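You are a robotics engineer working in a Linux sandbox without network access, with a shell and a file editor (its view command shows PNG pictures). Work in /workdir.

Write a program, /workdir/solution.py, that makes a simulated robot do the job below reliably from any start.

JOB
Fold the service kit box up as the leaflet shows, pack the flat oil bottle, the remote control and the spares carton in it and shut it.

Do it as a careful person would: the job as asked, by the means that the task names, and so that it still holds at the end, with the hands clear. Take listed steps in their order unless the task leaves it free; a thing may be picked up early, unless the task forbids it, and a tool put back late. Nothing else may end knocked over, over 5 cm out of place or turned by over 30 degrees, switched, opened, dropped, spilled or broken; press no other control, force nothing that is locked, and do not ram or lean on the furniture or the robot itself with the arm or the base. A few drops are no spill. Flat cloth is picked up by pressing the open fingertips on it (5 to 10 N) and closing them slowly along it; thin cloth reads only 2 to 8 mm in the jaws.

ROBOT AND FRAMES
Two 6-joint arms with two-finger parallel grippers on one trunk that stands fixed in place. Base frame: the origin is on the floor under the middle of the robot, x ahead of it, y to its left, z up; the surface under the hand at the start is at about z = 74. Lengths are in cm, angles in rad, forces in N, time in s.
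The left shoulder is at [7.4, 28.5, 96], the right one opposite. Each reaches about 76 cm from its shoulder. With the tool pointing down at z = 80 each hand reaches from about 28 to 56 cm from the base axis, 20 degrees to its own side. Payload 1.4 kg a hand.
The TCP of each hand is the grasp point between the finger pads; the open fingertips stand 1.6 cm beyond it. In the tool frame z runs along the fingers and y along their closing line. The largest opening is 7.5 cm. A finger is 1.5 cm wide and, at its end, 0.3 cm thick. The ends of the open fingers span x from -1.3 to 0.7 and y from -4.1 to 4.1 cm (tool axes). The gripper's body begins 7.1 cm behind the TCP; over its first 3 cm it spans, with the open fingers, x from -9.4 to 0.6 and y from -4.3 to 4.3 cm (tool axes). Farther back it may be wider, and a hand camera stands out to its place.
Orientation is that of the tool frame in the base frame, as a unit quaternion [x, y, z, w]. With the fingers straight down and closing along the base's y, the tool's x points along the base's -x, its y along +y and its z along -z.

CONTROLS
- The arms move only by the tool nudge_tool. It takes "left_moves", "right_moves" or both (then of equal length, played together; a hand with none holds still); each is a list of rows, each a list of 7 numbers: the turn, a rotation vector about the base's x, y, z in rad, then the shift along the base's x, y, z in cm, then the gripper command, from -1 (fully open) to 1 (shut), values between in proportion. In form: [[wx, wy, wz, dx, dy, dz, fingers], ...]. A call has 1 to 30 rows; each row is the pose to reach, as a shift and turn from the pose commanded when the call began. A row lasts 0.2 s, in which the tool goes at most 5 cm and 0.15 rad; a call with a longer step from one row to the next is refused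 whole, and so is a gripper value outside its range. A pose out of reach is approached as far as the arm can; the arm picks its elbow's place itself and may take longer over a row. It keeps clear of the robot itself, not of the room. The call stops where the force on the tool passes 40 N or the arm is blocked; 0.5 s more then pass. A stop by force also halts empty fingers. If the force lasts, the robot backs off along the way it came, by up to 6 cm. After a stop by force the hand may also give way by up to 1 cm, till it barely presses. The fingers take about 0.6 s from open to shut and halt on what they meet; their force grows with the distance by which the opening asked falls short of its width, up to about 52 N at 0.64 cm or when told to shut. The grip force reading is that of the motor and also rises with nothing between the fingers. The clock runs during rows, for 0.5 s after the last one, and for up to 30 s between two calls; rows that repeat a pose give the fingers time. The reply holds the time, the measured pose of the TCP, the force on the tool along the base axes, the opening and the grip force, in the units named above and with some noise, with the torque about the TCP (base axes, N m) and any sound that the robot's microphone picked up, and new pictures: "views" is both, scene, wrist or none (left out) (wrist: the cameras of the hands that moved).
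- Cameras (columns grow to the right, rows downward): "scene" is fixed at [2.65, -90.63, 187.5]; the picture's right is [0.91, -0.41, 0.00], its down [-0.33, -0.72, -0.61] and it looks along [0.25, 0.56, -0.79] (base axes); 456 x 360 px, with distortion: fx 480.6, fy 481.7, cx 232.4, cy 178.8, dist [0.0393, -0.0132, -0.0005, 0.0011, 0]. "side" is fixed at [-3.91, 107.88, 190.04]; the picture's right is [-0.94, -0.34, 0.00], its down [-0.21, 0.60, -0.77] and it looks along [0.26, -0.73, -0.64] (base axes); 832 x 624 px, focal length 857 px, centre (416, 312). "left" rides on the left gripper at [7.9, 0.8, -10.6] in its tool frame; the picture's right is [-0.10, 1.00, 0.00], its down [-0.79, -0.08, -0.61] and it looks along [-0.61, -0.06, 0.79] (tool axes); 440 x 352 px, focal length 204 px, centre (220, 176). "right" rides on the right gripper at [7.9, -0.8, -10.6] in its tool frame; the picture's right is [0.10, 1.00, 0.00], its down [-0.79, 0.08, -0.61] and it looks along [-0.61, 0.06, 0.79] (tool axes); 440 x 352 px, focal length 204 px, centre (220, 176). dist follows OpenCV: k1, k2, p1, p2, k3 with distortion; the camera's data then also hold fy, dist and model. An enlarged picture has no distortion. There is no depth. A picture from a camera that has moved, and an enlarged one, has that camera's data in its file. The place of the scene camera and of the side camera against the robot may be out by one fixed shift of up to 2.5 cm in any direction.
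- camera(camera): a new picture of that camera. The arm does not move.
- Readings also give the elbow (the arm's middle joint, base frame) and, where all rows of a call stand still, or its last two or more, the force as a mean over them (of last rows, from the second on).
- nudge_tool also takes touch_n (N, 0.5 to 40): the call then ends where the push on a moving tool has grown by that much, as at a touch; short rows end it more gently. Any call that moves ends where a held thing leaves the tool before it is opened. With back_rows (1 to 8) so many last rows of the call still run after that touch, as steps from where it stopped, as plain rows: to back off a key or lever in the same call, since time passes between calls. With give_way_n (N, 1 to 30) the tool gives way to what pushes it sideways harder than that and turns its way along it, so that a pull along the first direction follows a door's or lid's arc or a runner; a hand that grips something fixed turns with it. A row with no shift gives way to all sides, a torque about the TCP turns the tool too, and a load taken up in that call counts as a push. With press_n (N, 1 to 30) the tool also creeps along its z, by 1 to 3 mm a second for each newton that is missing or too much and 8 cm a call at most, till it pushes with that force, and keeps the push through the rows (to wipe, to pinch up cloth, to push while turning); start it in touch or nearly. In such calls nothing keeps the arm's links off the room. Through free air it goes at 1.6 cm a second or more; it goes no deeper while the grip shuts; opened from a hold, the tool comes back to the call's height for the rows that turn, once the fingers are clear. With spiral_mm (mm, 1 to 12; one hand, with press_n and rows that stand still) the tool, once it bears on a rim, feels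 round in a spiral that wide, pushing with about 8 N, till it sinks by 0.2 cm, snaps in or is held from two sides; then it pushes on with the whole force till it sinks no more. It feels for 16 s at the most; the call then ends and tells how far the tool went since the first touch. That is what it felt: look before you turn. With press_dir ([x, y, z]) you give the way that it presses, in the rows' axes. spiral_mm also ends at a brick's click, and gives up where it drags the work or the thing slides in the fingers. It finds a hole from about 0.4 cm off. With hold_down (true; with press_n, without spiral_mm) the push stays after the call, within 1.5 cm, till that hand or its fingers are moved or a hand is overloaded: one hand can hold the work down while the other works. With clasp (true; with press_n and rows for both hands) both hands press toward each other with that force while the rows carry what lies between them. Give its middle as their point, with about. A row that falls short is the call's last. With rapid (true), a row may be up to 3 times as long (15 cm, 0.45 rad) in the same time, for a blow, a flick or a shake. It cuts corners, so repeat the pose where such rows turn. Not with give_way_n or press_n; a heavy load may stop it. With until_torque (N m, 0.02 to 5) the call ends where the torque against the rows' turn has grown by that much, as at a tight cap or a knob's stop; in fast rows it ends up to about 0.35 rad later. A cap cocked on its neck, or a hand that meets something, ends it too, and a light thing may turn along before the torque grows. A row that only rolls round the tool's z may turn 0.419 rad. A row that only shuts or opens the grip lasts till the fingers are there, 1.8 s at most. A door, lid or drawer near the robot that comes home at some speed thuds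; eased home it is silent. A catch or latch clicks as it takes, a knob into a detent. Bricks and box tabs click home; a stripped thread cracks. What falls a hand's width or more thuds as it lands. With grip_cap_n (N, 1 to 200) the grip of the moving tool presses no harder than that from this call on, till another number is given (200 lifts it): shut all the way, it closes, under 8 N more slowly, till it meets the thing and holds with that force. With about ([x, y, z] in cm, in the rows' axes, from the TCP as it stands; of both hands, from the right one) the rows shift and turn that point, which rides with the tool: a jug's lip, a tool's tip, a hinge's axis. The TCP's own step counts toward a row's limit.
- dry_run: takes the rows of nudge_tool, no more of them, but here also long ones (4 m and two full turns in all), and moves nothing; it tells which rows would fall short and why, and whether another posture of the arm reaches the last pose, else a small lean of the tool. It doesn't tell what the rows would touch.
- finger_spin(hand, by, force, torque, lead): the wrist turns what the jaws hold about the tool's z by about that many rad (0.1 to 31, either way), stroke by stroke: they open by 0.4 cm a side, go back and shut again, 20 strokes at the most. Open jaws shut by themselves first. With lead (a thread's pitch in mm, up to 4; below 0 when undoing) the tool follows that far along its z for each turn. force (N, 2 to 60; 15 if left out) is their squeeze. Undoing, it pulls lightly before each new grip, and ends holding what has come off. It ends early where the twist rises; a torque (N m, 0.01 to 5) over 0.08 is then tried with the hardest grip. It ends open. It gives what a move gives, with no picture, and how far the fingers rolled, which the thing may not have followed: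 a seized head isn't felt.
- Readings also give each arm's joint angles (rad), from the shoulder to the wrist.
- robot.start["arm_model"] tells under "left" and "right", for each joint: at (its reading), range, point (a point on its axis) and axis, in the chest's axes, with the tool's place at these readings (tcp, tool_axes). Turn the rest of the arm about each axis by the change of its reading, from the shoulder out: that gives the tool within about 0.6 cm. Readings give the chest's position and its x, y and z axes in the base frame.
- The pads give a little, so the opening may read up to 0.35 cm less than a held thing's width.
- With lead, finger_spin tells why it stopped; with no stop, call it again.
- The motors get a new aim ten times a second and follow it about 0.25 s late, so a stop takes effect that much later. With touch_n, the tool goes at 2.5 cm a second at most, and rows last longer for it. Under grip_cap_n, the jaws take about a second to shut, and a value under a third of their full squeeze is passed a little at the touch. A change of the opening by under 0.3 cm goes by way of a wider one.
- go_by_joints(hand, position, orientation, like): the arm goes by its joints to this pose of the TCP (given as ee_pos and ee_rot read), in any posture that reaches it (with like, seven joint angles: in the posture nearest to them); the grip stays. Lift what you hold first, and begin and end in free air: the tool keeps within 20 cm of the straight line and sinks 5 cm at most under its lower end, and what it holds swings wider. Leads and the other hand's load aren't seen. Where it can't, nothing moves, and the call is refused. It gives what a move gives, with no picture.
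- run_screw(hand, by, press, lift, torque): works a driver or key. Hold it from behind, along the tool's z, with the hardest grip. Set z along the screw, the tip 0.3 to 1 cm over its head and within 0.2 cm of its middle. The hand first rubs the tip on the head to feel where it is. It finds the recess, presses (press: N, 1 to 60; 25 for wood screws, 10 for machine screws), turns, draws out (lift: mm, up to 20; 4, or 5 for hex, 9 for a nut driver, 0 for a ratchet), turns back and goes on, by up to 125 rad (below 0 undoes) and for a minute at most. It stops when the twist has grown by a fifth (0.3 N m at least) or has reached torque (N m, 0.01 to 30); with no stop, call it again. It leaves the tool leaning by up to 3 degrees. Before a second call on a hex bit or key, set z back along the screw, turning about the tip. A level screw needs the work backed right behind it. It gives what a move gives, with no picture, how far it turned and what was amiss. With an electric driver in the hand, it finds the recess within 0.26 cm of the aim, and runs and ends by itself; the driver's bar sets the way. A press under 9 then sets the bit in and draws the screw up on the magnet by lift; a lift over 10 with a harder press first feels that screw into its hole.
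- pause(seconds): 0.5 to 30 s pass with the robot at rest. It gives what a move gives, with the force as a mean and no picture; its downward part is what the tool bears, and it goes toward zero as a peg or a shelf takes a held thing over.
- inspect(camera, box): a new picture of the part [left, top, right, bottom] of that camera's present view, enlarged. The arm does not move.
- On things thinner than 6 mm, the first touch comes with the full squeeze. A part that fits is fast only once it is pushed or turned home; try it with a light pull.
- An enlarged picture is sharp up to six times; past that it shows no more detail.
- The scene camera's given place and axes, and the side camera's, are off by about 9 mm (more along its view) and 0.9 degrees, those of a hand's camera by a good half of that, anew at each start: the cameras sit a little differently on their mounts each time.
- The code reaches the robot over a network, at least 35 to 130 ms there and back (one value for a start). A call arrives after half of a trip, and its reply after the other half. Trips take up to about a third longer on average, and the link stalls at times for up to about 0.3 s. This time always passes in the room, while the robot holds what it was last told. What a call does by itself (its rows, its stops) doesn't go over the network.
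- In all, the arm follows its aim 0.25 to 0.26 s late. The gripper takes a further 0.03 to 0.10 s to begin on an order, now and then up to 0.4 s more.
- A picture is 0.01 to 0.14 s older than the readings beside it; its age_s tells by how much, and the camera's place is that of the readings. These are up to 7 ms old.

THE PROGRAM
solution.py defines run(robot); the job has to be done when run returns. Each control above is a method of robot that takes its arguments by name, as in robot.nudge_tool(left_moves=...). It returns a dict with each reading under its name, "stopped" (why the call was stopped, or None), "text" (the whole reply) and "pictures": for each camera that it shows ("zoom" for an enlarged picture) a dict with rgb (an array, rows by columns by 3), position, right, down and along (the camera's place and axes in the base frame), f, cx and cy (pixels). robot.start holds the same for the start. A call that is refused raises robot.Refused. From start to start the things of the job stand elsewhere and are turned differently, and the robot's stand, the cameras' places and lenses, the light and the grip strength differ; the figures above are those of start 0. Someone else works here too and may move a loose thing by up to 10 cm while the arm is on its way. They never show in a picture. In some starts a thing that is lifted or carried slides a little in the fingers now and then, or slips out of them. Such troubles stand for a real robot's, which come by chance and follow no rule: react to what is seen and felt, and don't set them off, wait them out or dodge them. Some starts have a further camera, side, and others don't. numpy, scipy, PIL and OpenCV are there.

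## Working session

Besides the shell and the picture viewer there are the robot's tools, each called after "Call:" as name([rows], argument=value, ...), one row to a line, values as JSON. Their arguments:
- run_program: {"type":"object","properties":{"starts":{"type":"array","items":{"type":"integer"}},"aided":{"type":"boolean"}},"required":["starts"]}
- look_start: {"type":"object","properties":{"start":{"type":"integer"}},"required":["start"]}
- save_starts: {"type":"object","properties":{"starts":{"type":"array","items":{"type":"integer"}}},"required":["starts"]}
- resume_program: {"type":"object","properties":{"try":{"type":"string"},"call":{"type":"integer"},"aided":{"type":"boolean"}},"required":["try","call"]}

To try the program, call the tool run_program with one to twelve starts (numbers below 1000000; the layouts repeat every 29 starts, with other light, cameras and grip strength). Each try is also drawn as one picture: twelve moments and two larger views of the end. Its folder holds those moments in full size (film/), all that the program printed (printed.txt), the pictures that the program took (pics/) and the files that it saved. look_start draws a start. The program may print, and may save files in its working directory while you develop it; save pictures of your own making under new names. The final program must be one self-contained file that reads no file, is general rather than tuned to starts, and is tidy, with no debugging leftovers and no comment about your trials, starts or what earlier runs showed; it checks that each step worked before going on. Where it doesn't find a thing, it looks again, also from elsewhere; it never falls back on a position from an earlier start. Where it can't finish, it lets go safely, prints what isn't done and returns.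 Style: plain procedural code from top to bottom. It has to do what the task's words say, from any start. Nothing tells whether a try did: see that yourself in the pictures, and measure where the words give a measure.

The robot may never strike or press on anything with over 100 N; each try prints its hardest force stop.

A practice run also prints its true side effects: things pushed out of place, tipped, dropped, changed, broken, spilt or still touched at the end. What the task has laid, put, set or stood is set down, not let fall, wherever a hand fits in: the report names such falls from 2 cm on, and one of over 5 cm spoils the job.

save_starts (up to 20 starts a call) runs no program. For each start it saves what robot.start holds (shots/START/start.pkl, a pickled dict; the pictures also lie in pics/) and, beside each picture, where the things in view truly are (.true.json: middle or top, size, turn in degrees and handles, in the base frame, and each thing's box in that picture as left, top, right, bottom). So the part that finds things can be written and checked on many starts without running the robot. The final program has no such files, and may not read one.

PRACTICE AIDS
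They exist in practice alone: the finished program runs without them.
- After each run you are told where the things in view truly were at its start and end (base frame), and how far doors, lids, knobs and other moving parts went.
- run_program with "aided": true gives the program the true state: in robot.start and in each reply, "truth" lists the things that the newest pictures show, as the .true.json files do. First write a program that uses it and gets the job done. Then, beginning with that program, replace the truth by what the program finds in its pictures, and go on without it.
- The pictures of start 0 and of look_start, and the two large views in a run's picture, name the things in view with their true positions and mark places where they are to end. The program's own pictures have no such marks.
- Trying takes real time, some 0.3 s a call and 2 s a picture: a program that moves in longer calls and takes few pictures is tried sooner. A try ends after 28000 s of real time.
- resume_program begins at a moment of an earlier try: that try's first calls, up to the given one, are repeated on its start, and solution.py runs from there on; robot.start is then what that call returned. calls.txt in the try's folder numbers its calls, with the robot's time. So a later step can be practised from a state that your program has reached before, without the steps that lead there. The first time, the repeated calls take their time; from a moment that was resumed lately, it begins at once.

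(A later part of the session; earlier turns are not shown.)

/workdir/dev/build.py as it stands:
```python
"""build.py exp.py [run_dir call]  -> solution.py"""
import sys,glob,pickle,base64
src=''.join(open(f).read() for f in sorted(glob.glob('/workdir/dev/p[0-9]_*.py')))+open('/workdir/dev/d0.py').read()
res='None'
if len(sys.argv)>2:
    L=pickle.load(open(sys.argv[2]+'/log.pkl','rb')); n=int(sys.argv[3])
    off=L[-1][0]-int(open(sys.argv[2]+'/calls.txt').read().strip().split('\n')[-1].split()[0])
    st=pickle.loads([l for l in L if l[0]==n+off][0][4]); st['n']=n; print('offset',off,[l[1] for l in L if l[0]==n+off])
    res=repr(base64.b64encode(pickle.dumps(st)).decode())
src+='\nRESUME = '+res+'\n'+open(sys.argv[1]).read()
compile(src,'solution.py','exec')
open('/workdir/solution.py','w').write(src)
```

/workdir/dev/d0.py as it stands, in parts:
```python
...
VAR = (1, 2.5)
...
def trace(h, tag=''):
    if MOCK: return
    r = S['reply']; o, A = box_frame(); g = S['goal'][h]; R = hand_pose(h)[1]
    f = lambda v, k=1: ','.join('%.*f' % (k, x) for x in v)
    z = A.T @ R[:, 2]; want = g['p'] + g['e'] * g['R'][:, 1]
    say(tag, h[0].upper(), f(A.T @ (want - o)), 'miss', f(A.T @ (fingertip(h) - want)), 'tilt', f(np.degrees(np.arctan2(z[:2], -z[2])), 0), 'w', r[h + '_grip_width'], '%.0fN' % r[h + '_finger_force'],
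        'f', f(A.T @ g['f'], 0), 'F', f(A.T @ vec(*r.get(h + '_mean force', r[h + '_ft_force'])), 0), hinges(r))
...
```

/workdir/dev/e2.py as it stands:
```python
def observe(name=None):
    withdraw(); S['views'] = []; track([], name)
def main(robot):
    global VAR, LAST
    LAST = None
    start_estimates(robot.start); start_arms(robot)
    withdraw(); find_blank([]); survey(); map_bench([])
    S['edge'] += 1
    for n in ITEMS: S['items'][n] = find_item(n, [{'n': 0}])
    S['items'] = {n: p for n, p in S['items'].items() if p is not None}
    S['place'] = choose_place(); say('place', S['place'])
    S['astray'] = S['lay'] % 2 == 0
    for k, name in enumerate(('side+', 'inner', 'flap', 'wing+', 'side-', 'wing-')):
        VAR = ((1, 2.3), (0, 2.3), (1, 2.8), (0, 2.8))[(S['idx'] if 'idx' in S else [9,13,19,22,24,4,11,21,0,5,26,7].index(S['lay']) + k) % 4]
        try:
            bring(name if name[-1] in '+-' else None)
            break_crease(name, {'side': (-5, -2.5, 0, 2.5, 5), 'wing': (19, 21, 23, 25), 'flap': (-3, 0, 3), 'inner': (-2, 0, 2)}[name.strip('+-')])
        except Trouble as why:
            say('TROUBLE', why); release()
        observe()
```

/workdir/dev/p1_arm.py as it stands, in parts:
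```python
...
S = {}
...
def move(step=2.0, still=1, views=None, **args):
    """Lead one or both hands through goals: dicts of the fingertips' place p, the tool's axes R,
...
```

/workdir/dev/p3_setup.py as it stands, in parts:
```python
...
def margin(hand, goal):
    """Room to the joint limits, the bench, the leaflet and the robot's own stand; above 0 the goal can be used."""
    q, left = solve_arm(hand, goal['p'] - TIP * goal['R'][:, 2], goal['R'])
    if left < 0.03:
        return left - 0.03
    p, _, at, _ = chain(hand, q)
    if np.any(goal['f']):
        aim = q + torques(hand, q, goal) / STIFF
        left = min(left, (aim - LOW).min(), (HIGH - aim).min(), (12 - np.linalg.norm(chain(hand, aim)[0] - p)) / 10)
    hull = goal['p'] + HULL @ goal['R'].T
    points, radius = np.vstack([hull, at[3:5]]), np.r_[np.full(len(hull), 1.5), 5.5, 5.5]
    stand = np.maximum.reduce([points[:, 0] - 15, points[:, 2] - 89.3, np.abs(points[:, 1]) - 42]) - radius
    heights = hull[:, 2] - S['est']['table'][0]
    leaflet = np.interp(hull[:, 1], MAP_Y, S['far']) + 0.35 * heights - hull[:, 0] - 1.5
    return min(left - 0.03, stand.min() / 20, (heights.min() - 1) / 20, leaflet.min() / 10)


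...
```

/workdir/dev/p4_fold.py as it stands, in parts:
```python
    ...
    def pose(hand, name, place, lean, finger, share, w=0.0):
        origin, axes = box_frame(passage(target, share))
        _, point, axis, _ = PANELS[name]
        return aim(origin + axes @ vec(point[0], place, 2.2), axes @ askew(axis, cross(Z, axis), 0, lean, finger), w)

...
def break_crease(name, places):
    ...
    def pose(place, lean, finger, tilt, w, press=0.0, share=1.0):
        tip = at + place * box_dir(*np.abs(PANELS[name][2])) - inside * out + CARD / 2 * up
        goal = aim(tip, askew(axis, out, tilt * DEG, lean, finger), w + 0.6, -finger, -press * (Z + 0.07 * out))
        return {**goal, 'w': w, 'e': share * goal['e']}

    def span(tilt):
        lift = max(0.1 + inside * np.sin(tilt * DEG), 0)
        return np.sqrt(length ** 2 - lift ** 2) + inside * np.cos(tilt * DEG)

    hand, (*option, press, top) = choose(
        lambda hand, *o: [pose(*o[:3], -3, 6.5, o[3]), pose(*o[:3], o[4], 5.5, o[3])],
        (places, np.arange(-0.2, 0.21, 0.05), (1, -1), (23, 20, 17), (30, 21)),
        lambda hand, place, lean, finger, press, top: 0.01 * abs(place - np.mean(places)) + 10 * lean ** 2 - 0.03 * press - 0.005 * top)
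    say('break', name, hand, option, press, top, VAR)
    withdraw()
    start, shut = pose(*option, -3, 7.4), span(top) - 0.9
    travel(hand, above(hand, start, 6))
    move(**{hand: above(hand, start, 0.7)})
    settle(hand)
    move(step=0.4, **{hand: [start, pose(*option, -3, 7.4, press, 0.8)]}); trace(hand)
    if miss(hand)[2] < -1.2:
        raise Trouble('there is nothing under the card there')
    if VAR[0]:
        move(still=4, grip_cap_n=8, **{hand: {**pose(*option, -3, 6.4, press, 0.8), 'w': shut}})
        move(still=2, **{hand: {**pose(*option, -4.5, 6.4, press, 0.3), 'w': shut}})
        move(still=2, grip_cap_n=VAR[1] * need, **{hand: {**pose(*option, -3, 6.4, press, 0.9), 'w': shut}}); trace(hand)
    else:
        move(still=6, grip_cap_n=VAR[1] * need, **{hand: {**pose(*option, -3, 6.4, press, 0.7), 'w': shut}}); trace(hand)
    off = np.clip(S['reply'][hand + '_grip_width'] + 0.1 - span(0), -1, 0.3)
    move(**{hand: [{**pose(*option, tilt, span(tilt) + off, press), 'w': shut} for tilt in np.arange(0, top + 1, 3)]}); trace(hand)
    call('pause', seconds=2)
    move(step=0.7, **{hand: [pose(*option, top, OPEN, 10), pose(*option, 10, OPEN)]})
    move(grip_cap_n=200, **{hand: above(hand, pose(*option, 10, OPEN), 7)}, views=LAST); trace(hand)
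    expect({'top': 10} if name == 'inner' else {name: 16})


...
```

```bash
cd /workdir; python3 - <<'E'
import re
p='dev/p4_fold.py'; s=open(p).read()
a=s.index("    if VAR[0]:\n"); b=s.index("    off = np.clip(S['reply'][hand + '_grip_width']")
s=s[:a]+"    move(still=6, grip_cap_n=2.5 * need, **{hand: {**pose(*option, dip, 6.4, press, 0.75), 'w': shut}}); trace(hand)\n"+s[b:]
s=s.replace("-press * (Z + 0.07 * out))","-press * (Z + VAR[1] * out))")
s=s.replace("start, shut = pose(*option, -3, 7.4), span(top) - 0.9","dip = -VAR[0] / 10\n    start, shut = pose(*option, dip, 7.4), span(top) - 1.8")
s=s.replace("[start, pose(*option, -3, 7.4, press, 0.8)]","[start, pose(*option, dip, 7.4, press, 0.8)]")
s=s.replace("for tilt in np.arange(0, top + 1, 3)]}); trace(hand)","for tilt in np.linspace(0, top, 1 + top // 4)]}); trace(hand)")
open(p,'w').write(s)
p='dev/e2.py'; s=open(p).read()
s=s.replace("('side+', 'inner', 'flap', 'wing+', 'side-', 'wing-')","('side+', 'wing+', 'side-', 'wing-', 'flap')").replace("((1, 2.3), (0, 2.3), (1, 2.8), (0, 2.8))","((30, 0.07), (30, 0.22), (42, 0.07), (42, 0.22))")
s=s.replace("S['edge'] += 1","S['edge'] += 1; S['edge'] = max(S['edge'], 24)").replace("    S['astray'] = S['lay'] % 2 == 0\n","")
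open(p,'w').write(s)
E
sed -i 's/((\\d), (\[/((\\d+), ([/' tmp/brk.py; grep -n "var=" tmp/brk.py; python3 dev/build.py dev/e2.py || cat dev/build.py; OMP_NUM_THREADS=1 python3 dev/mock.py 21 | tail -3; grep -h -B1 -A3 STOP runs/060_start{11,22,26}/out.txt | cut -c1-200
```

```text
17:            var=re.search(r'\((\d+), ([\d.]+)\)$',l).groups()
[65] break flap left (0, -0.0, 1) 23 30 (42, 0.22)
[74] END 163.9
 cpu 4.6 sim 164 calls 69
[62] break flap left (0, -0.0, 1) 23 30 (1, 2.3)
[68] STOP stopped in row 9 (left hand): the force on the tool passed its limit at 41 N (the readings are from after the 
[69] STOP stopped in row 3 (left hand): the force on the tool passed its limit at 44 N (the readings are from after the 
[69]  L -1.0,26.6,2.0 miss 0.0,0.0,0.0 tilt -1,1 w 7.4 0N f 0,0,0 F 1,-1,4 
[72]  L 0.0,25.8,0.3 miss -1.1,2.0,0.5 tilt -2,5 w 5.04 0N f 0,-2,-23 F -1,-3,36 
[73]  L 0.0,25.5,0.3 miss -1.0,2.3,-0.2 tilt -1,35 w 4.88 0N f 0,-2,-23 F -2,5,24 box [35.5, -9.8, 74.2] -3.0 t0
--
[54]  R 0.0,26.3,0.3 miss -0.2,0.0,-0.1 tilt -1,-1 w 7.35 0N f -0,-2,-23 F -1,-2,26 
[55] STOP stopped in row 3 (right hand): the force on the tool passed its limit at 40 N (the readings are from after the
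[56]  R 0.0,26.5,0.2 miss -0.2,0.4,-0.1 tilt -1,-2 w 6.67 13N f -0,-2,-23 F -0,2,25 inner=-1 flap=1 box [37.8, 9.4, 74.2] -177.0 t0
[57]  R 0.0,25.5,0.3 miss -0.0,-0.0,-0.3 tilt -0,31 w 5.26 7N f -0,-2,-23 F -1,1,23 flap=51 box [37.8, 9.6, 74.2] -177.0 t0
[60]  R 0.0,25.5,7.3 miss 0.2,0.3,-0.4 tilt -0,11 w 7.5 0N f 0,0,0 F 0,-1,-1 flap=25 box [37.8, 9.7, 74.2] -177.0 t0
--
[67]  R 7.8,21.0,0.3 miss 0.0,-0.2,0.1 tilt -2,-1 w 7.47 0N f -2,0,-23 F -1,1,27 
[68] STOP stopped in row 2 (right hand): the force on the tool passed its limit at 40 N (the readings are from after the
[71]  R 7.4,21.0,0.3 miss 0.7,-0.1,-0.0 tilt -2,0 w 5.42 11N f -2,0,-23 F 3,-1,28 wing+=2 box [37.6, 9.6, 74.2] -177.0 t0
[72]  R 7.1,21.0,0.3 miss 1.1,0.3,-0.1 tilt 32,1 w 5.09 0N f -2,0,-23 F 3,1,25 wing+=8
[75]  R 7.1,21.0,7.3 miss 0.5,0.2,-0.3 tilt 11,-0 w 7.5 0N f 0,0,0 F -0,1,-0 
--
[49]  R 8.6,-0.0,0.3 miss 0.4,-0.0,-0.1 tilt -2,-1 w 5.56 0N f -1,-0,-17 F 3,0,16 side+=1
[50] STOP stopped in row 9 (right hand): the arm was blocked (hand on something outside); the commanded pose is now the 
[51] STOP stopped in row 4 (right hand): the arm was blocked (hand on something outside); the commanded pose is now the 
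[51]  R 9.5,0.2,0.3 miss 0.0,0.0,0.0 tilt 24,-0 w 5.56 0N f 0,0,0 F 0,-1,0 box [40.3, -5.8, 74.1] 4.0 t0
[54]  R 8.3,0.0,7.3 miss -1.0,-0.6,-0.9 tilt 8,-1 w 7.52 0N f 0,0,0 F -1,0,-1 box [39.7, -5.8, 74.1] 3.0 t0
[57] SEEN t=119 [41.02 -7.1   0.02] 
```

```bash
cd /workdir; sed -i 's/(1, -1), (23, 20, 17), (30, 21))/(1, -1), (21, 19, 17, 15), (30, 21))/' dev/p4_fold.py; sed -i 's/(12 - np.linalg.norm(chain(hand, aim)\[0\] - p)) \/ 10/(11.8 - np.linalg.norm(chain(hand, aim)[0] - p)) \/ 10/' dev/p3_setup.py; python3 dev/build.py dev/e2.py; for s in 21 26; do OMP_NUM_THREADS=1 python3 dev/mock.py $s | grep -E "break|TROUB|Error"; done
```

```text
[15] break side+ right (-5, 0.05, -1) 15 21 (42, 0.22)
[24] break wing+ left (23, 0.05, 1) 19 21 (30, 0.07)
[40] break side- right (0, -0.0, 1) 21 21 (30, 0.22)
[49] break wing- left (21, -0.0, -1) 21 21 (42, 0.07)
[65] break flap left (0, -0.0, 1) 21 30 (42, 0.22)
[17] break side+ right (-5, 0.05, -1) 21 21 (42, 0.07)
[19] TROUBLE the right hand cannot reach [ 52.3 -10.   74. ]
[25] break wing+ left (21, -0.0, 1) 15 21 (42, 0.22)
[41] break side- right (0, -0.0, 1) 21 21 (30, 0.07)
[50] break wing- left (21, -0.0, -1) 21 30 (30, 0.22)
[66] break flap left (0, -0.0, 1) 21 30 (42, 0.07)
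```

Call:
run_program(starts=[9,13,19,22,24,4,11,21,0,5,26,7], aided=true)

```text
start 9: the program ran to its end; ended at 183 s after 77 calls; force stops 1, the hardest at 40 N; side effects: none; picture: runs/061_start9/film.png
truly, at the start (base frame, cm): service kit box middle [41.1, -7.5, 74.1], turned -7.0 degrees; flat oil bottle middle [39.0, -33.7, 75.0], turned -113.0 degrees; service kit box inside top [41.1, -7.4, 74.3], turned -7.0 degrees; remote control middle [55.6, -32.0, 74.8], turned 30.0 degrees; spares carton middle [44.3, 31.9, 75.0], turned 162.0 degrees; service kit box left back ear middle [29.8, 4.4, 74.1], turned to 0.0 degrees (shut 90.0, open 0.0); service kit box inner wall middle [39.2, -23.4, 74.1], turned to -0.0 degrees (shut 90.0, open 0.0); service kit box wall top middle [39.5, -20.7, 74.1], turned to -0.0 degrees (shut 90.0, open 0.0); service kit box left side middle [28.6, -6.1, 74.1], turned to 0.0 degrees (shut 90.0, open 0.0); service kit box front wall middle [39.8, -18.0, 74.1], turned to -0.0 degrees (shut 90.0, open 0.0); service kit box left lid wing middle [32.0, 14.6, 74.1], turned to 0.0 degrees (shut 90.0, open 0.0); service kit box left front ear middle [27.4, -16.8, 74.1], turned to -0.0 degrees (shut 90.0, open 0.0); service kit box back wall middle [42.3, 3.0, 74.1], turned to -0.0 degrees (shut 90.0, open 0.0); service kit box right front ear middle [52.3, -19.6, 74.1], turned to -0.0 degrees (shut 90.0, open 0.0); service kit box lid middle [43.4, 13.0, 74.1], turned to 0.0 degrees (shut 90.0, open 0.0); service kit box right side middle [53.5, -9.0, 74.1], turned to 0.0 degrees (shut 90.0, open 0.0)
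truly, at the end (base frame, cm): service kit box middle [37.9, -7.8, 74.2], turned -3.0 degrees; flat oil bottle middle [39.0, -33.7, 75.0], turned -113.0 degrees; service kit box inside top [37.9, -7.6, 74.3], turned -3.0 degrees; remote control middle [55.6, -32.0, 74.8], turned 30.0 degrees; spares carton middle [44.3, 31.9, 75.0], turned 162.0 degrees; service kit box lid flap middle [39.5, 22.2, 74.9], turned to 23.6 degrees (shut 90.0, open 0.0); service kit box inner wall middle [37.1, -23.8, 74.2], turned to -0.0 degrees (shut 90.0, open 0.0); service kit box wall top middle [37.3, -21.1, 74.2], turned to -0.0 degrees (shut 90.0, open 0.0); red lead middle [26.0, 46.7, 74.3]; service kit box left front ear middle [25.0, -17.9, 74.8], turned to 0.0 degrees (shut 90.0, open 0.0); service kit box left lid wing middle [27.6, 13.7, 74.9], turned to 24.9 degrees (shut 90.0, open 0.0); service kit box front wall middle [37.4, -18.4, 74.2], turned to 0.0 degrees (shut 90.0, open 0.0); service kit box lid middle [39.0, 12.8, 74.1], turned to 0.0 degrees (shut 90.0, open 0.0); service kit box right front ear middle [49.9, -19.1, 74.7], turned to -0.0 degrees (shut 90.0, open 0.0); brown lead middle [35.0, 56.2, 74.3]; service kit box right lid wing middle [50.5, 12.5, 74.3], turned to 4.7 degrees (shut 90.0, open 0.0)
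truly, parts that move: service kit box left back ear turns from 90 (shut) to 0 (open) degrees: 0 at the start, 0 to 0.3 on the way, 0.3 at the end; service kit box inner wall turns from 90 (shut) to 0 (open) degrees: -0 at the start, -0 to -0 on the way, -0 at the end; service kit box wall top turns from 90 (shut) to 0 (open) degrees: -0 at the start, -0 to -0 on the way, -0 at the end; service kit box left side turns from 90 (shut) to 0 (open) degrees: 0 at the start, 0 to 16 on the way, 16 at the end; service kit box front wall turns from 90 (shut) to 0 (open) degrees: -0 at the start, -0 to 0.1 on the way, 0 at the end; service kit box left lid wing turns from 90 (shut) to 0 (open) degrees: 0 at the start, 0 to 51.6 on the way, 24.9 at the end; service kit box left front ear turns from 90 (shut) to 0 (open) degrees: -0 at the start, -0 to -0 on the way, 0 at the end; service kit box back wall turns from 90 (shut) to 0 (open) degrees: -0 at the start, -0.1 to 0.1 on the way, -0 at the end

start 13: the program ran to its end; ended at 210 s after 89 calls; force stops 0; side effects: none; picture: runs/061_start13/film.png
truly, at the start (base frame, cm): service kit box middle [41.3, -12.5, 74.1], turned 5.0 degrees; flat oil bottle middle [47.3, -35.9, 75.0], turned -123.0 degrees; service kit box inside top [41.3, -12.3, 74.3], turned 5.0 degrees; remote control middle [70.9, -25.4, 74.8], turned 51.0 degrees; spares carton middle [64.3, 30.0, 75.0], turned -40.0 degrees; service kit box left lid wing middle [28.0, 7.4, 74.1], turned to 0.0 degrees (shut 90.0, open 0.0); service kit box lid middle [39.5, 8.1, 74.1], turned to 0.0 degrees (shut 90.0, open 0.0); service kit box lid flap middle [38.6, 17.7, 74.1], turned to 0.0 degrees (shut 90.0, open 0.0); service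 kit box left back ear middle [27.9, -3.1, 74.1], turned to 0.0 degrees (shut 90.0, open 0.0); service kit box back wall middle [40.4, -1.9, 74.1], turned to -0.0 degrees (shut 90.0, open 0.0); service kit box left side middle [28.8, -13.6, 74.1], turned to 0.0 degrees (shut 90.0, open 0.0); service kit box right lid wing middle [51.0, 9.4, 74.1], turned to 0.0 degrees (shut 90.0, open 0.0); service kit box left front ear middle [29.8, -24.3, 74.1], turned to -0.0 degrees (shut 90.0, open 0.0); service kit box right back ear middle [52.9, -0.9, 74.1], turned to 0.0 degrees (shut 90.0, open 0.0); service kit box front wall middle [42.3, -23.0, 74.1], turned to -0.0 degrees (shut 90.0, open 0.0); service kit box wall top middle [42.5, -25.7, 74.1], turned to -0.0 degrees (shut 90.0, open 0.0)
truly, at the end (base frame, cm): service kit box middle [40.4, -8.2, 74.2], turned 1.0 degrees; flat oil bottle middle [47.3, -35.9, 75.0], turned -123.0 degrees; service kit box inside top [40.4, -8.1, 74.3], turned 1.0 degrees; remote control middle [70.9, -25.4, 74.8], turned 51.0 degrees; spares carton middle [64.3, 30.0, 75.0], turned -40.0 degrees; service kit box lid flap middle [40.0, 21.8, 74.9], turned to 23.9 degrees (shut 90.0, open 0.0); service kit box left front ear middle [28.2, -19.2, 75.1], turned to 0.0 degrees (shut 90.0, open 0.0); service kit box inner wall middle [40.7, -24.2, 74.2], turned to 0.0 degrees (shut 90.0, open 0.0); service kit box wall top middle [40.6, -21.5, 74.2], turned to 0.0 degrees (shut 90.0, open 0.0); red lead middle [36.0, 46.7, 74.3]; service kit box front wall middle [40.6, -18.8, 74.2], turned to 0.0 degrees (shut 90.0, open 0.0); service kit box left lid wing middle [28.7, 12.5, 74.7], turned to 18.6 degrees (shut 90.0, open 0.0);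 service kit box lid middle [40.1, 12.4, 74.1], turned to 0.0 degrees (shut 90.0, open 0.0); service kit box left side middle [28.1, -8.4, 75.1], turned to 22.4 degrees (shut 90.0, open 0.0); service kit box right front ear middle [53.1, -18.8, 74.6], turned to 0.0 degrees (shut 90.0, open 0.0); red plug middle [33.6, 57.3, 74.6], turned 0.0 degrees
truly, parts that move: service kit box left lid wing turns from 90 (shut) to 0 (open) degrees: 0 at the start, 0 to 18.6 on the way, 18.6 at the end; service kit box lid turns from 90 (shut) to 0 (open) degrees: 0 at the start, -0.1 to 0.1 on the way, 0 at the end; service kit box lid flap turns from 90 (shut) to 0 (open) degrees: 0 at the start, 0 to 52.3 on the way, 23.9 at the end; service kit box left back ear turns from 90 (shut) to 0 (open) degrees: 0 at the start, 0 to 0.2 on the way, 0.2 at the end; service kit box back wall turns from 90 (shut) to 0 (open) degrees: -0 at the start, -0.2 to 0.1 on the way, -0 at the end; service kit box left side turns from 90 (shut) to 0 (open) degrees: 0 at the start, 0 to 47.6 on the way, 22.4 at the end; service kit box right lid wing turns from 90 (shut) to 0 (open) degrees: 0 at the start, 0 to 35.3 on the way, 14.6 at the end; service kit box left front ear turns from 90 (shut) to 0 (open) degrees: -0 at the start, -0 to -0 on the way, 0 at the end

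start 19: the program ran to its end; ended at 253 s after 115 calls; force stops 0; side effects: none; picture: runs/061_start19/film.png
truly, at the start (base frame, cm): service kit box middle [38.1, 8.0, 74.1], turned 169.0 degrees; flat oil bottle middle [37.4, -36.7, 75.0], turned -6.0 degrees; service kit box inside top [38.0, 7.8, 74.3], turned 169.0 degrees; remote control middle [53.7, -28.5, 74.8], turned -50.0 degrees; spares carton middle [51.4, 33.3, 75.0], turned -1.0 degrees; service kit box right side middle [25.7, 10.4, 74.1], turned to 0.0 degrees (shut 90.0, open 0.0); service kit box lid middle [34.2, -12.3, 74.1], turned to 0.0 degrees (shut 90.0, open 0.0); service kit box lid flap middle [32.4, -21.7, 74.1], turned to 0.0 degrees (shut 90.0, open 0.0); service kit box right lid wing middle [22.8, -10.4, 74.1], turned to 0.0 degrees (shut 90.0, open 0.0); service kit box right front ear middle [27.8, 20.9, 74.1], turned to -0.0 degrees (shut 90.0, open 0.0); service kit box front wall middle [40.1, 18.4, 74.1], turned to -0.0 degrees (shut 90.0, open 0.0); service kit box right back ear middle [23.8, 0.0, 74.1], turned to 0.0 degrees (shut 90.0, open 0.0); service kit box back wall middle [36.1, -2.4, 74.1], turned to -0.0 degrees (shut 90.0, open 0.0); service kit box wall top middle [40.6, 21.1, 74.1], turned to -0.0 degrees (shut 90.0, open 0.0); service kit box inner wall middle [41.1, 23.7, 74.1], turned to 0.0 degrees (shut 90.0, open 0.0); service kit box left lid wing middle [45.5, -14.7, 74.1], turned to 0.0 degrees (shut 90.0, open 0.0)
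truly, at the end (base frame, cm): service kit box middle [38.0, 9.8, 74.2], turned 178.0 degrees; flat oil bottle middle [37.4, -36.7, 75.0], turned -6.0 degrees; service kit box inside top [38.0, 9.6, 74.3], turned 178.0 degrees; remote control middle [53.7, -28.5, 74.8], turned -50.0 degrees; spares carton middle [51.4, 33.3, 75.0], turned -1.0 degrees; service kit box lid flap middle [36.7, -20.3, 74.9], turned to 22.1 degrees (shut 90.0, open 0.0); red lead middle [31.0, 46.7, 74.3]; service kit box inner wall middle [38.7, 25.8, 74.2], turned to -0.0 degrees (shut 90.0, open 0.0); service kit box wall top middle [38.6, 23.1, 74.2], turned to -0.0 degrees (shut 90.0, open 0.0); service kit box right front ear middle [26.0, 21.0, 74.8], turned to 0.0 degrees (shut 90.0, open 0.0); service kit box front wall middle [38.4, 20.3, 74.2], turned to 0.0 degrees (shut 90.0, open 0.0); service kit box right lid wing middle [25.7, -10.7, 74.9], turned to 23.5 degrees (shut 90.0, open 0.0); service kit box lid middle [37.1, -10.8, 74.1], turned to 0.0 degrees (shut 90.0, open 0.0); red plug middle [33.4, 57.3, 74.6], turned 0.0 degrees; red plug middle [28.6, 57.3, 74.6], turned 0.0 degrees; brown lead middle [40.0, 56.2, 74.3]
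truly, parts that move: service kit box right side turns from 90 (shut) to 0 (open) degrees: 0 at the start, 0 to 16.6 on the way, 16.6 at the end; service kit box lid turns from 90 (shut) to 0 (open) degrees: 0 at the start, -0.1 to 0.4 on the way, 0 at the end; service kit box lid flap turns from 90 (shut) to 0 (open) degrees: 0 at the start, 0 to 48.9 on the way, 22.1 at the end; service kit box right lid wing turns from 90 (shut) to 0 (open) degrees: 0 at the start, 0 to 50.5 on the way, 23.5 at the end; service kit box right front ear turns from 90 (shut) to 0 (open) degrees: -0 at the start, -0 to -0 on the way, 0 at the end; service kit box front wall turns from 90 (shut) to 0 (open) degrees: -0 at the start, -0 to 0.2 on the way, 0 at the end; service kit box right back ear turns from 90 (shut) to 0 (open) degrees: 0 at the start, 0 to 0.2 on the way, 0.2 at the end; service kit box back wall turns from 90 (shut) to 0 (open) degrees: -0 at the start, -0.5 to 0.1 on the way, -0 at the end

start 22: the program ran to its end; ended at 186 s after 80 calls; force stops 0; side effects: none; picture: runs/061_start22/film.png
truly, at the start (base frame, cm): service kit box middle [41.1, 8.3, 74.1], turned -173.0 degrees; flat oil bottle middle [66.3, -25.1, 75.0], turned -105.0 degrees; service kit box inside top [41.1, 8.1, 74.3], turned -173.0 degrees; remote control middle [48.2, -31.6, 74.8], turned 36.0 degrees; spares carton middle [39.1, 35.6, 75.0], turned 65.0 degrees; service kit box right lid wing middle [32.1, -13.9, 74.1], turned to 0.0 degrees (shut 90.0, open 0.0); service kit box right back ear middle [29.9, -3.6, 74.1], turned to 0.0 degrees (shut 90.0, open 0.0); service kit box right front ear middle [27.4, 17.5, 74.1], turned to -0.0 degrees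 (shut 90.0, open 0.0); service kit box right side middle [28.6, 6.8, 74.1], turned to 0.0 degrees (shut 90.0, open 0.0); service kit box lid middle [43.5, -12.2, 74.1], turned to 0.0 degrees (shut 90.0, open 0.0); service kit box front wall middle [39.9, 18.8, 74.1], turned to -0.0 degrees (shut 90.0, open 0.0); service kit box wall top middle [39.5, 21.5, 74.1], turned to -0.0 degrees (shut 90.0, open 0.0); service kit box back wall middle [42.3, -2.2, 74.1], turned to -0.0 degrees (shut 90.0, open 0.0); service kit box inner wall middle [39.2, 24.2, 74.1], turned to 0.0 degrees (shut 90.0, open 0.0); service kit box lid flap middle [44.7, -21.7, 74.1], turned to 0.0 degrees (shut 90.0, open 0.0); service kit box left lid wing middle [55.0, -11.2, 74.1], turned to 0.0 degrees (shut 90.0, open 0.0)
truly, at the end (base frame, cm): service kit box middle [37.7, 10.5, 74.2], turned -178.0 degrees; flat oil bottle middle [66.3, -25.1, 75.0], turned -105.0 degrees; service kit box inside top [37.7, 10.4, 74.3], turned -178.0 degrees; remote control middle [48.2, -31.6, 74.8], turned 36.0 degrees; spares carton middle [39.1, 35.6, 75.0], turned 65.0 degrees; service kit box inner wall middle [37.1, 26.5, 74.2], turned to 0.0 degrees (shut 90.0, open 0.0); service kit box lid flap middle [38.9, -19.5, 74.9], turned to 23.8 degrees (shut 90.0, open 0.0); service kit box wall top middle [37.2, 23.8, 74.2], turned to 0.0 degrees (shut 90.0, open 0.0); service kit box right front ear middle [24.9, 20.8, 75.1], turned to 0.0 degrees (shut 90.0, open 0.0); red lead middle [31.0, 51.7, 74.3]; service kit box front wall middle [37.3, 21.1, 74.2], turned to 0.0 degrees (shut 90.0, open 0.0); service kit box right lid wing middle [27.1, -10.8, 74.8], turned to 20.3 degrees (shut 90.0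, open 0.0); service kit box lid middle [38.5, -10.1, 74.1], turned to 0.0 degrees (shut 90.0, open 0.0); service kit box left front ear middle [49.8, 21.7, 74.6], turned to 0.1 degrees (shut 90.0, open 0.0); service kit box right side middle [25.3, 10.1, 75.1], turned to 22.5 degrees (shut 90.0, open 0.0); red plug middle [33.4, 62.3, 74.6], turned 0.0 degrees
truly, parts that move: service kit box right lid wing turns from 90 (shut) to 0 (open) degrees: 0 at the start, 0 to 20.3 on the way, 20.3 at the end; service kit box right back ear turns from 90 (shut) to 0 (open) degrees: 0 at the start, 0 to 0.1 on the way, 0.1 at the end; service kit box right front ear turns from 90 (shut) to 0 (open) degrees: -0 at the start, -0 to -0 on the way, 0 at the end; service kit box right side turns from 90 (shut) to 0 (open) degrees: 0 at the start, 0 to 47.8 on the way, 22.5 at the end; service kit box lid turns from 90 (shut) to 0 (open) degrees: 0 at the start, -0.1 to 0.2 on the way, 0 at the end; service kit box front wall turns from 90 (shut) to 0 (open) degrees: -0 at the start, -0 to 0.1 on the way, 0 at the end; service kit box wall top turns from 90 (shut) to 0 (open) degrees: -0 at the start, -0 to -0 on the way, 0 at the end; service kit box back wall turns from 90 (shut) to 0 (open) degrees: -0 at the start, -0.3 to 0.1 on the way, -0 at the end

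start 24: the program ran to its end; ended at 225 s after 98 calls; force stops 1, the hardest at 40 N; side effects: none; picture: runs/061_start24/film.png
truly, at the start (base frame, cm): service kit box middle [46.2, -6.3, 74.1], turned -14.0 degrees; flat oil bottle middle [50.8, -44.7, 75.0], turned -162.0 degrees; service kit box inside top [46.3, -6.1, 74.3], turned -14.0 degrees; remote control middle [49.3, -32.3, 74.8], turned -111.0 degrees; spares carton middle [52.9, 37.3, 75.0], turned 112.0 degrees; service kit box left back ear middle [36.5, 6.9, 74.1], turned to 0.0 degrees (shut 90.0, open 0.0); service kit box left side middle [34.0, -3.3, 74.1], turned to 0.0 degrees (shut 90.0, open 0.0); service kit box left lid wing middle [39.9, 16.8, 74.1], turned to 0.0 degrees (shut 90.0, open 0.0); service kit box back wall middle [48.7, 4.0, 74.1], turned to -0.0 degrees (shut 90.0, open 0.0); service kit box lid middle [51.1, 13.8, 74.1], turned to 0.0 degrees (shut 90.0, open 0.0); service kit box left front ear middle [31.5, -13.7, 74.1], turned to -0.0 degrees (shut 90.0, open 0.0); service kit box lid flap middle [53.3, 23.1, 74.1], turned to 0.0 degrees (shut 90.0, open 0.0); service kit box front wall middle [43.7, -16.5, 74.1], turned to -0.0 degrees (shut 90.0, open 0.0); service kit box wall top middle [43.1, -19.2, 74.1], turned to -0.0 degrees (shut 90.0, open 0.0); service kit box right back ear middle [60.9, 1.0, 74.1], turned to 0.0 degrees (shut 90.0, open 0.0); service kit box right lid wing middle [62.4, 11.4, 74.1], turned to 0.0 degrees (shut 90.0, open 0.0)
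truly, at the end (base frame, cm): service kit box middle [38.4, -10.6, 74.2], turned -1.0 degrees; flat oil bottle middle [50.8, -44.7, 75.0], turned -162.0 degrees; service kit box inside top [38.4, -10.5, 74.3], turned -1.0 degrees; remote control middle [49.3, -32.4, 74.8], turned -111.0 degrees; spares carton middle [52.9, 37.3, 75.0], turned 112.0 degrees; service kit box left front ear middle [25.8, -21.1, 74.9], turned to 0.0 degrees (shut 90.0, open 0.0); service kit box inner wall middle [38.1, -26.6, 74.2], turned to -0.0 degrees (shut 90.0, open 0.0); service kit box lid flap middle [39.1, 19.4, 74.9], turned to 22.8 degrees (shut 90.0, open 0.0); service kit box wall top middle [38.1, -23.9, 74.2], turned to 0.0 degrees (shut 90.0, open 0.0); service kit box front wall middle [38.2, -21.2, 74.2], turned to 0.2 degrees (shut 90.0, open 0.0); red lead middle [36.0, 46.7, 74.3]; service kit box left lid wing middle [27.3, 10.6, 74.2], turned to 0.5 degrees (shut 90.0, open 0.0); service kit box lid middle [38.9, 10.0, 74.1], turned to 0.0 degrees (shut 90.0, open 0.0); service kit box left side middle [26.0, -10.4, 74.9], turned to 18.9 degrees (shut 90.0, open 0.0); service kit box right front ear middle [50.7, -21.6, 74.2], turned to 0.7 degrees (shut 90.0, open 0.0); red plug middle [33.6, 57.3, 74.6], turned 0.0 degrees
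truly, parts that move: service kit box left back ear turns from 90 (shut) to 0 (open) degrees: 0 at the start, 0 to 0.2 on the way, 0.2 at the end; service kit box left side turns from 90 (shut) to 0 (open) degrees: 0 at the start, 0 to 18.9 on the way, 18.9 at the end; service kit box left lid wing turns from 90 (shut) to 0 (open) degrees: 0 at the start, 0 to 0.5 on the way, 0.5 at the end; service kit box back wall turns from 90 (shut) to 0 (open) degrees: -0 at the start, -0.2 to 0.1 on the way, -0.1 at the end; service kit box lid turns from 90 (shut) to 0 (open) degrees: 0 at the start, -0.1 to 0.1 on the way, 0 at the end; service kit box left front ear turns from 90 (shut) to 0 (open) degrees: -0 at the start, -0 to -0 on the way, 0 at the end; service kit box lid flap turns from 90 (shut) to 0 (open) degrees: 0 at the start, 0 to 50.7 on the way, 22.8 at the end; service kit box front wall turns from 90 (shut) to 0 (open) degrees: -0 at the start, -0 to 0.4 on the way, 0.2 at the end

start 4: the program ran to its end; ended at 221 s after 95 calls; force stops 0; side effects: none; picture: runs/061_start4/film.png
truly, at the start (base frame, cm): service kit box middle [46.8, 1.0, 74.1], turned -4.0 degrees; flat oil bottle middle [44.3, -25.2, 75.0], turned 159.0 degrees; service kit box inside top [46.8, 1.2, 74.3], turned -4.0 degrees; remote control middle [76.1, -19.7, 74.8], turned -80.0 degrees; spares carton middle [48.8, 39.9, 75.0], turned -19.0 degrees; service kit box left back ear middle [35.0, 12.3, 74.1], turned to 0.0 degrees (shut 90.0, open 0.0); service kit box left side middle [34.3, 1.8, 74.1], turned to 0.0 degrees (shut 90.0, open 0.0); service kit box left lid wing middle [36.6, 22.7, 74.1], turned to 0.0 degrees (shut 90.0, open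 0.0); service kit box left front ear middle [33.6, -8.9, 74.1], turned to -0.0 degrees (shut 90.0, open 0.0); service kit box back wall middle [47.5, 11.6, 74.1], turned to -0.0 degrees (shut 90.0, open 0.0); service kit box lid middle [48.1, 21.6, 74.1], turned to 0.0 degrees (shut 90.0, open 0.0); service kit box front wall middle [46.2, -9.5, 74.1], turned to -0.0 degrees (shut 90.0, open 0.0); iron flywheel middle [55.5, -74.5, 75.2], turned -65.0 degrees; service kit box wall top middle [46.0, -12.2, 74.1], turned to -0.0 degrees (shut 90.0, open 0.0); service kit box inner wall middle [45.9, -14.9, 74.1], turned to -0.0 degrees (shut 90.0, open 0.0); service kit box lid flap middle [48.7, 31.2, 74.1], turned to 0.0 degrees (shut 90.0, open 0.0)
truly, at the end (base frame, cm): service kit box middle [41.4, -10.0, 74.2], turned -1.0 degrees; flat oil bottle middle [43.1, -33.8, 75.0], turned -175.0 degrees; service kit box inside top [41.4, -9.9, 74.3], turned -1.0 degrees; remote control middle [76.1, -19.7, 74.8], turned -80.0 degrees; spares carton middle [48.8, 39.9, 75.0], turned -19.0 degrees; service kit box left front ear middle [28.8, -20.6, 75.0], turned to 0.0 degrees (shut 90.0, open 0.0); service kit box inner wall middle [41.2, -26.0, 74.2], turned to -0.0 degrees (shut 90.0, open 0.0); service kit box wall top middle [41.2, -23.3, 74.2], turned to 0.0 degrees (shut 90.0, open 0.0); service kit box lid flap middle [41.8, 20.0, 74.9], turned to 23.8 degrees (shut 90.0, open 0.0); service kit box front wall middle [41.2, -20.6, 74.2], turned to 0.1 degrees (shut 90.0, open 0.0); service kit box left lid wing middle [30.2, 11.0, 74.9], turned to 23.2 degrees (shut 90.0, open 0.0); service kit box left side middle [28.9, -9.9, 75.0], turned to 19.7 degrees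 (shut 90.0, open 0.0); service kit box lid middle [41.6, 10.6, 74.1], turned to 0.0 degrees (shut 90.0, open 0.0); service kit box right front ear middle [53.7, -20.9, 74.6], turned to 0.1 degrees (shut 90.0, open 0.0); red lead middle [41.0, 56.7, 74.3]; service kit box left back ear middle [29.1, 0.6, 75.0], turned to 0.2 degrees (shut 90.0, open 0.0)
truly, parts that move: service kit box left back ear turns from 90 (shut) to 0 (open) degrees: 0 at the start, 0 to 0.2 on the way, 0.2 at the end; service kit box left side turns from 90 (shut) to 0 (open) degrees: 0 at the start, 0 to 42.2 on the way, 19.7 at the end; service kit box left lid wing turns from 90 (shut) to 0 (open) degrees: 0 at the start, 0 to 51.8 on the way, 23.2 at the end; service kit box left front ear turns from 90 (shut) to 0 (open) degrees: -0 at the start, -0 to -0 on the way, 0 at the end; service kit box back wall turns from 90 (shut) to 0 (open) degrees: -0 at the start, -0.2 to 0.1 on the way, -0 at the end; service kit box lid turns from 90 (shut) to 0 (open) degrees: 0 at the start, -0.1 to 0.1 on the way, 0 at the end; service kit box front wall turns from 90 (shut) to 0 (open) degrees: -0 at the start, -0 to 0.3 on the way, 0.1 at the end; service kit box wall top turns from 90 (shut) to 0 (open) degrees: -0 at the start, -0 to -0 on the way, 0 at the end

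start 11: the program ran to its end; ended at 205 s after 95 calls; force stops 1, the hardest at 40 N; side effects: none; picture: runs/061_start11/film.png
truly, at the start (base frame, cm): service kit box middle [33.7, -17.7, 74.1], turned -24.0 degrees; flat oil bottle middle [41.4, -55.2, 75.0], turned 158.0 degrees; service kit box inside top [33.8, -17.6, 74.3], turned -24.0 degrees; remote control middle [54.9, -40.0, 74.8], turned 40.0 degrees; spares carton middle [40.1, 21.8, 75.0], turned -42.0 degrees; service kit box left back ear middle [26.5, -3.0, 74.1], turned to 0.0 degrees (shut 90.0, open 0.0); service kit box left lid wing middle [31.6, 6.1, 74.1], turned to 0.0 degrees (shut 90.0, open 0.0); service kit box left side middle [22.2, -12.7, 74.1], turned to 0.0 degrees (shut 90.0, open 0.0); service kit box back wall middle [38.0, -8.0, 74.1], turned to -0.0 degrees (shut 90.0, open 0.0); service kit box lid middle [42.0, 1.2, 74.1], turned to 0.0 degrees (shut 90.0, open 0.0); service kit box inner wall middle [27.3, -32.4, 74.1], turned to -0.0 degrees (shut 90.0, open 0.0); service kit box wall top middle [28.4, -29.9, 74.1], turned to -0.0 degrees (shut 90.0, open 0.0); service kit box front wall middle [29.5, -27.4, 74.1], turned to -0.0 degrees (shut 90.0, open 0.0); service kit box right front ear middle [40.9, -32.6, 74.1], turned to -0.0 degrees (shut 90.0, open 0.0); service kit box lid flap middle [45.9, 10.0, 74.1], turned to 0.0 degrees (shut 90.0, open 0.0); service kit box left front ear middle [17.9, -22.5, 74.1], turned to -0.0 degrees (shut 90.0, open 0.0)
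truly, at the end (base frame, cm): service kit box middle [35.5, -11.7, 74.2], turned -4.0 degrees; flat oil bottle middle [41.4, -55.2, 75.0], turned 158.0 degrees; service kit box inside top [35.5, -11.5, 74.3], turned -4.0 degrees; remote control middle [54.9, -40.0, 74.8], turned 40.0 degrees; spares carton middle [40.3, 25.4, 75.0], turned -67.0 degrees; service kit box inner wall middle [34.2, -27.7, 74.2], turned to -0.0 degrees (shut 90.0, open 0.0); red lead middle [26.0, 36.7, 74.3]; service kit box wall top middle [34.4, -25.0, 74.2], turned to 0.0 degrees (shut 90.0, open 0.0); service kit box lid flap middle [37.8, 18.4, 74.2], turned to 0.2 degrees (shut 90.0, open 0.0); service kit box front wall middle [34.6, -22.3, 74.2], turned to 0.0 degrees (shut 90.0, open 0.0); service kit box left front ear middle [22.1, -21.5, 74.2], turned to 0.0 degrees (shut 90.0, open 0.0); brown lead middle [35.0, 46.2, 74.3]; red plug middle [28.4, 47.3, 74.6], turned 0.0 degrees; red plug middle [23.6, 47.3, 74.6], turned 0.0 degrees; service kit box left lid wing middle [25.7, 10.0, 75.0], turned to 26.3 degrees (shut 90.0, open 0.0); service kit box right front ear middle [47.1, -23.4, 74.2], turned to 0.0 degrees (shut 90.0, open 0.0)
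truly, parts that move: service kit box left back ear turns from 90 (shut) to 0 (open) degrees: 0 at the start, 0 to 0.1 on the way, 0.1 at the end; service kit box left lid wing turns from 90 (shut) to 0 (open) degrees: 0 at the start, 0 to 56.7 on the way, 26.3 at the end; service kit box left side turns from 90 (shut) to 0 (open) degrees: 0 at the start, 0 to 2.1 on the way, 2.1 at the end; service kit box back wall turns from 90 (shut) to 0 (open) degrees: -0 at the start, -0.2 to 0.1 on the way, -0 at the end; service kit box lid turns from 90 (shut) to 0 (open) degrees: 0 at the start, -0.1 to 0.2 on the way, 0 at the end; service kit box inner wall turns from 90 (shut) to 0 (open) degrees: -0 at the start, -0 to -0 on the way, -0 at the end; service kit box wall top turns from 90 (shut) to 0 (open) degrees: -0 at the start, -0 to -0 on the way, 0 at the end; service kit box front wall turns from 90 (shut) to 0 (open) degrees: -0 at the start, -0 to 0.1 on the way, 0 at the end

start 21: the program ran to its end; ended at 234 s after 103 calls; force stops 0; side effects: none; picture: runs/061_start21/film.png
truly, at the start (base frame, cm): service kit box middle [51.2, -11.6, 74.1], turned 32.0 degrees; flat oil bottle middle [44.4, -39.0, 75.0], turned -172.0 degrees; service kit box inside top [51.1, -11.5, 74.3], turned 32.0 degrees; remote control middle [69.2, -38.4, 74.8], turned -81.0 degrees; spares carton middle [49.0, 27.9, 75.0], turned 100.0 degrees; service kit box left lid wing middle [30.3, 0.0, 74.1], turned to 0.0 degrees (shut 90.0, open 0.0); service kit box lid flap middle [35.1, 14.0, 74.1], turned to 0.0 degrees (shut 90.0, open 0.0); service kit box lid middle [40.2, 5.9, 74.1], turned to -0.0 degrees (shut 90.0, open 0.0); service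 kit box left back ear middle [35.0, -9.3, 74.1], turned to 0.0 degrees (shut 90.0, open 0.0); service kit box back wall middle [45.6, -2.6, 74.1], turned to -0.0 degrees (shut 90.0, open 0.0); service kit box right lid wing middle [49.9, 12.3, 74.1], turned to 0.0 degrees (shut 90.0, open 0.0); service kit box left side middle [40.5, -18.3, 74.1], turned to 0.0 degrees (shut 90.0, open 0.0); service kit box right back ear middle [56.2, 4.0, 74.1], turned to 0.0 degrees (shut 90.0, open 0.0); service kit box right side middle [61.8, -4.9, 74.1], turned to 0.0 degrees (shut 90.0, open 0.0); service kit box left front ear middle [46.2, -27.4, 74.1], turned to -0.0 degrees (shut 90.0, open 0.0); red lead middle [41.0, 41.7, 74.3]
truly, at the end (base frame, cm): service kit box middle [43.6, -9.4, 74.2], turned 1.0 degrees; flat oil bottle middle [44.4, -39.0, 75.0], turned -172.0 degrees; service kit box inside top [43.6, -9.3, 74.3], turned 1.0 degrees; remote control middle [69.2, -38.4, 74.8], turned -81.0 degrees; spares carton middle [54.9, 27.7, 75.0], turned 100.0 degrees; service kit box left front ear middle [31.3, -20.4, 74.8], turned to 0.0 degrees (shut 90.0, open 0.0); service kit box inner wall middle [43.8, -25.4, 74.2], turned to -0.0 degrees (shut 90.0, open 0.0); red lead middle [41.0, 41.7, 74.3]; service kit box lid flap middle [43.0, 20.6, 74.9], turned to 23.4 degrees (shut 90.0, open 0.0); service kit box wall top middle [43.8, -22.7, 74.2], turned to 0.0 degrees (shut 90.0, open 0.0); service kit box front wall middle [43.7, -20.0, 74.2], turned to 0.0 degrees (shut 90.0, open 0.0); service kit box left lid wing middle [31.8, 11.3, 74.9], turned to 24.1 degrees (shut 90.0, open 0.0); service kit box left side middle [31.1, -9.7, 74.8], turned to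 14.7 degrees (shut 90.0, open 0.0); red plug middle [38.6, 52.3, 74.6], turned 0.0 degrees; service kit box lid middle [43.2, 11.2, 74.1], turned to 0.0 degrees (shut 90.0, open 0.0); red plug middle [43.4, 52.3, 74.6], turned 0.0 degrees
truly, parts that move: service kit box left lid wing turns from 90 (shut) to 0 (open) degrees: 0 at the start, 0 to 52.4 on the way, 24.1 at the end; service kit box lid flap turns from 90 (shut) to 0 (open) degrees: 0 at the start, 0 to 52.1 on the way, 23.4 at the end; service kit box lid turns from 90 (shut) to 0 (open) degrees: -0 at the start, -0.1 to 0.2 on the way, 0 at the end; service kit box left back ear turns from 90 (shut) to 0 (open) degrees: 0 at the start, 0 to 0.2 on the way, 0.1 at the end; service kit box back wall turns from 90 (shut) to 0 (open) degrees: -0 at the start, -0.2 to 0.1 on the way, -0 at the end; service kit box right lid wing turns from 90 (shut) to 0 (open) degrees: 0 at the start, 0 to 5.2 on the way, 5.2 at the end; service kit box left side turns from 90 (shut) to 0 (open) degrees: 0 at the start, 0 to 35.5 on the way, 14.7 at the end; service kit box right back ear turns from 90 (shut) to 0 (open) degrees: 0 at the start, 0 to 0.1 on the way, 0.1 at the end

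start 0: the program ran to its end; ended at 217 s after 99 calls; force stops 1, the hardest at 40 N; side effects: none; picture: runs/061_start0/film.png
truly, at the start (base frame, cm): service kit box middle [48.9, -0.1, 74.1], turned -176.0 degrees; flat oil bottle middle [38.3, -40.5, 75.0], turned 87.0 degrees; service kit box inside top [48.9, -0.2, 74.3], turned -176.0 degrees; remote control middle [55.2, -41.3, 74.8], turned 37.0 degrees; spares carton middle [33.4, 19.7, 75.0], turned 76.0 degrees; service kit box right side middle [36.4, -0.9, 74.1], turned to 0.0 degrees (shut 90.0, open 0.0); service kit box right front ear middle [35.7, 9.9, 74.1], turned to -0.0 degrees (shut 90.0, open 0.0); service kit box right back ear middle [37.1, -11.4, 74.1], turned to 0.0 degrees (shut 90.0, open 0.0); service kit box front wall middle [48.2, 10.5, 74.1], turned to -0.0 degrees (shut 90.0, open 0.0); service kit box wall top middle [48.1, 13.2, 74.1], turned to -0.0 degrees (shut 90.0, open 0.0); service kit box inner wall middle [47.9, 15.9, 74.1], turned to 0.0 degrees (shut 90.0, open 0.0); service kit box back wall middle [49.6, -10.6, 74.1], turned to -0.0 degrees (shut 90.0, open 0.0); service kit box right lid wing middle [38.7, -21.7, 74.1], turned to 0.0 degrees (shut 90.0, open 0.0); service kit box lid middle [50.2, -20.6, 74.1], turned to 0.0 degrees (shut 90.0, open 0.0); iron flywheel middle [45.5, -89.5, 75.2], turned -65.0 degrees; service kit box left side middle [61.5, 0.7, 74.1], turned to 0.0 degrees (shut 90.0, open 0.0)
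truly, at the end (base frame, cm): service kit box middle [36.6, 9.7, 74.2], turned -180.0 degrees; flat oil bottle middle [38.3, -40.5, 75.0], turned 87.0 degrees; service kit box inside top [36.6, 9.5, 74.3], turned -180.0 degrees; remote control middle [55.2, -41.3, 74.8], turned 37.0 degrees; spares carton middle [20.4, 6.6, 6.8], turned 6.0 degrees; red lead middle [31.0, 41.7, 74.3]; service kit box lid flap middle [36.7, -20.4, 74.9], turned to 21.0 degrees (shut 90.0, open 0.0); service kit box inner wall middle [36.6, 25.7, 74.2], turned to 0.0 degrees (shut 90.0, open 0.0); service kit box wall top middle [36.6, 23.0, 74.2], turned to 0.1 degrees (shut 90.0, open 0.0); red plug middle [28.6, 52.3, 74.6], turned 0.0 degrees; red plug middle [33.4, 52.3, 74.6], turned 0.0 degrees; service kit box right front ear middle [24.1, 20.4, 74.9], turned to 0.6 degrees (shut 90.0, open 0.0); service kit box front wall middle [36.6, 20.3, 74.2], turned to 0.1 degrees (shut 90.0, open 0.0); brown lead middle [40.0, 51.2, 74.3]; service kit box right lid wing middle [25.1, -11.3, 74.2], turned to 0.9 degrees (shut 90.0, open 0.0); service kit box lid middle [36.7, -10.9, 74.1], turned to 0.0 degrees (shut 90.0, open 0.0)
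truly, parts that move: service kit box right side turns from 90 (shut) to 0 (open) degrees: 0 at the start, 0 to 42.6 on the way, 17.7 at the end; service kit box right front ear turns from 90 (shut) to 0 (open) degrees: -0 at the start, -0 to 0.7 on the way, 0.6 at the end; service kit box right back ear turns from 90 (shut) to 0 (open) degrees: 0 at the start, 0 to 0.3 on the way, 0.2 at the end; service kit box front wall turns from 90 (shut) to 0 (open) degrees: -0 at the start, -0 to 0.6 on the way, 0.1 at the end; service kit box wall top turns from 90 (shut) to 0 (open) degrees: -0 at the start, -0 to 0.1 on the way, 0.1 at the end; service kit box inner wall turns from 90 (shut) to 0 (open) degrees: 0 at the start, 0 to 0.1 on the way, 0 at the end; service kit box back wall turns from 90 (shut) to 0 (open) degrees: -0 at the start, -0.1 to 0.2 on the way, -0 at the end; service kit box right lid wing turns from 90 (shut) to 0 (open) degrees: 0 at the start, 0 to 1 on the way, 0.9 at the end

start 5: the program ran to its end; ended at 177 s after 75 calls; force stops 0; side effects: none; picture: runs/061_start5/film.png
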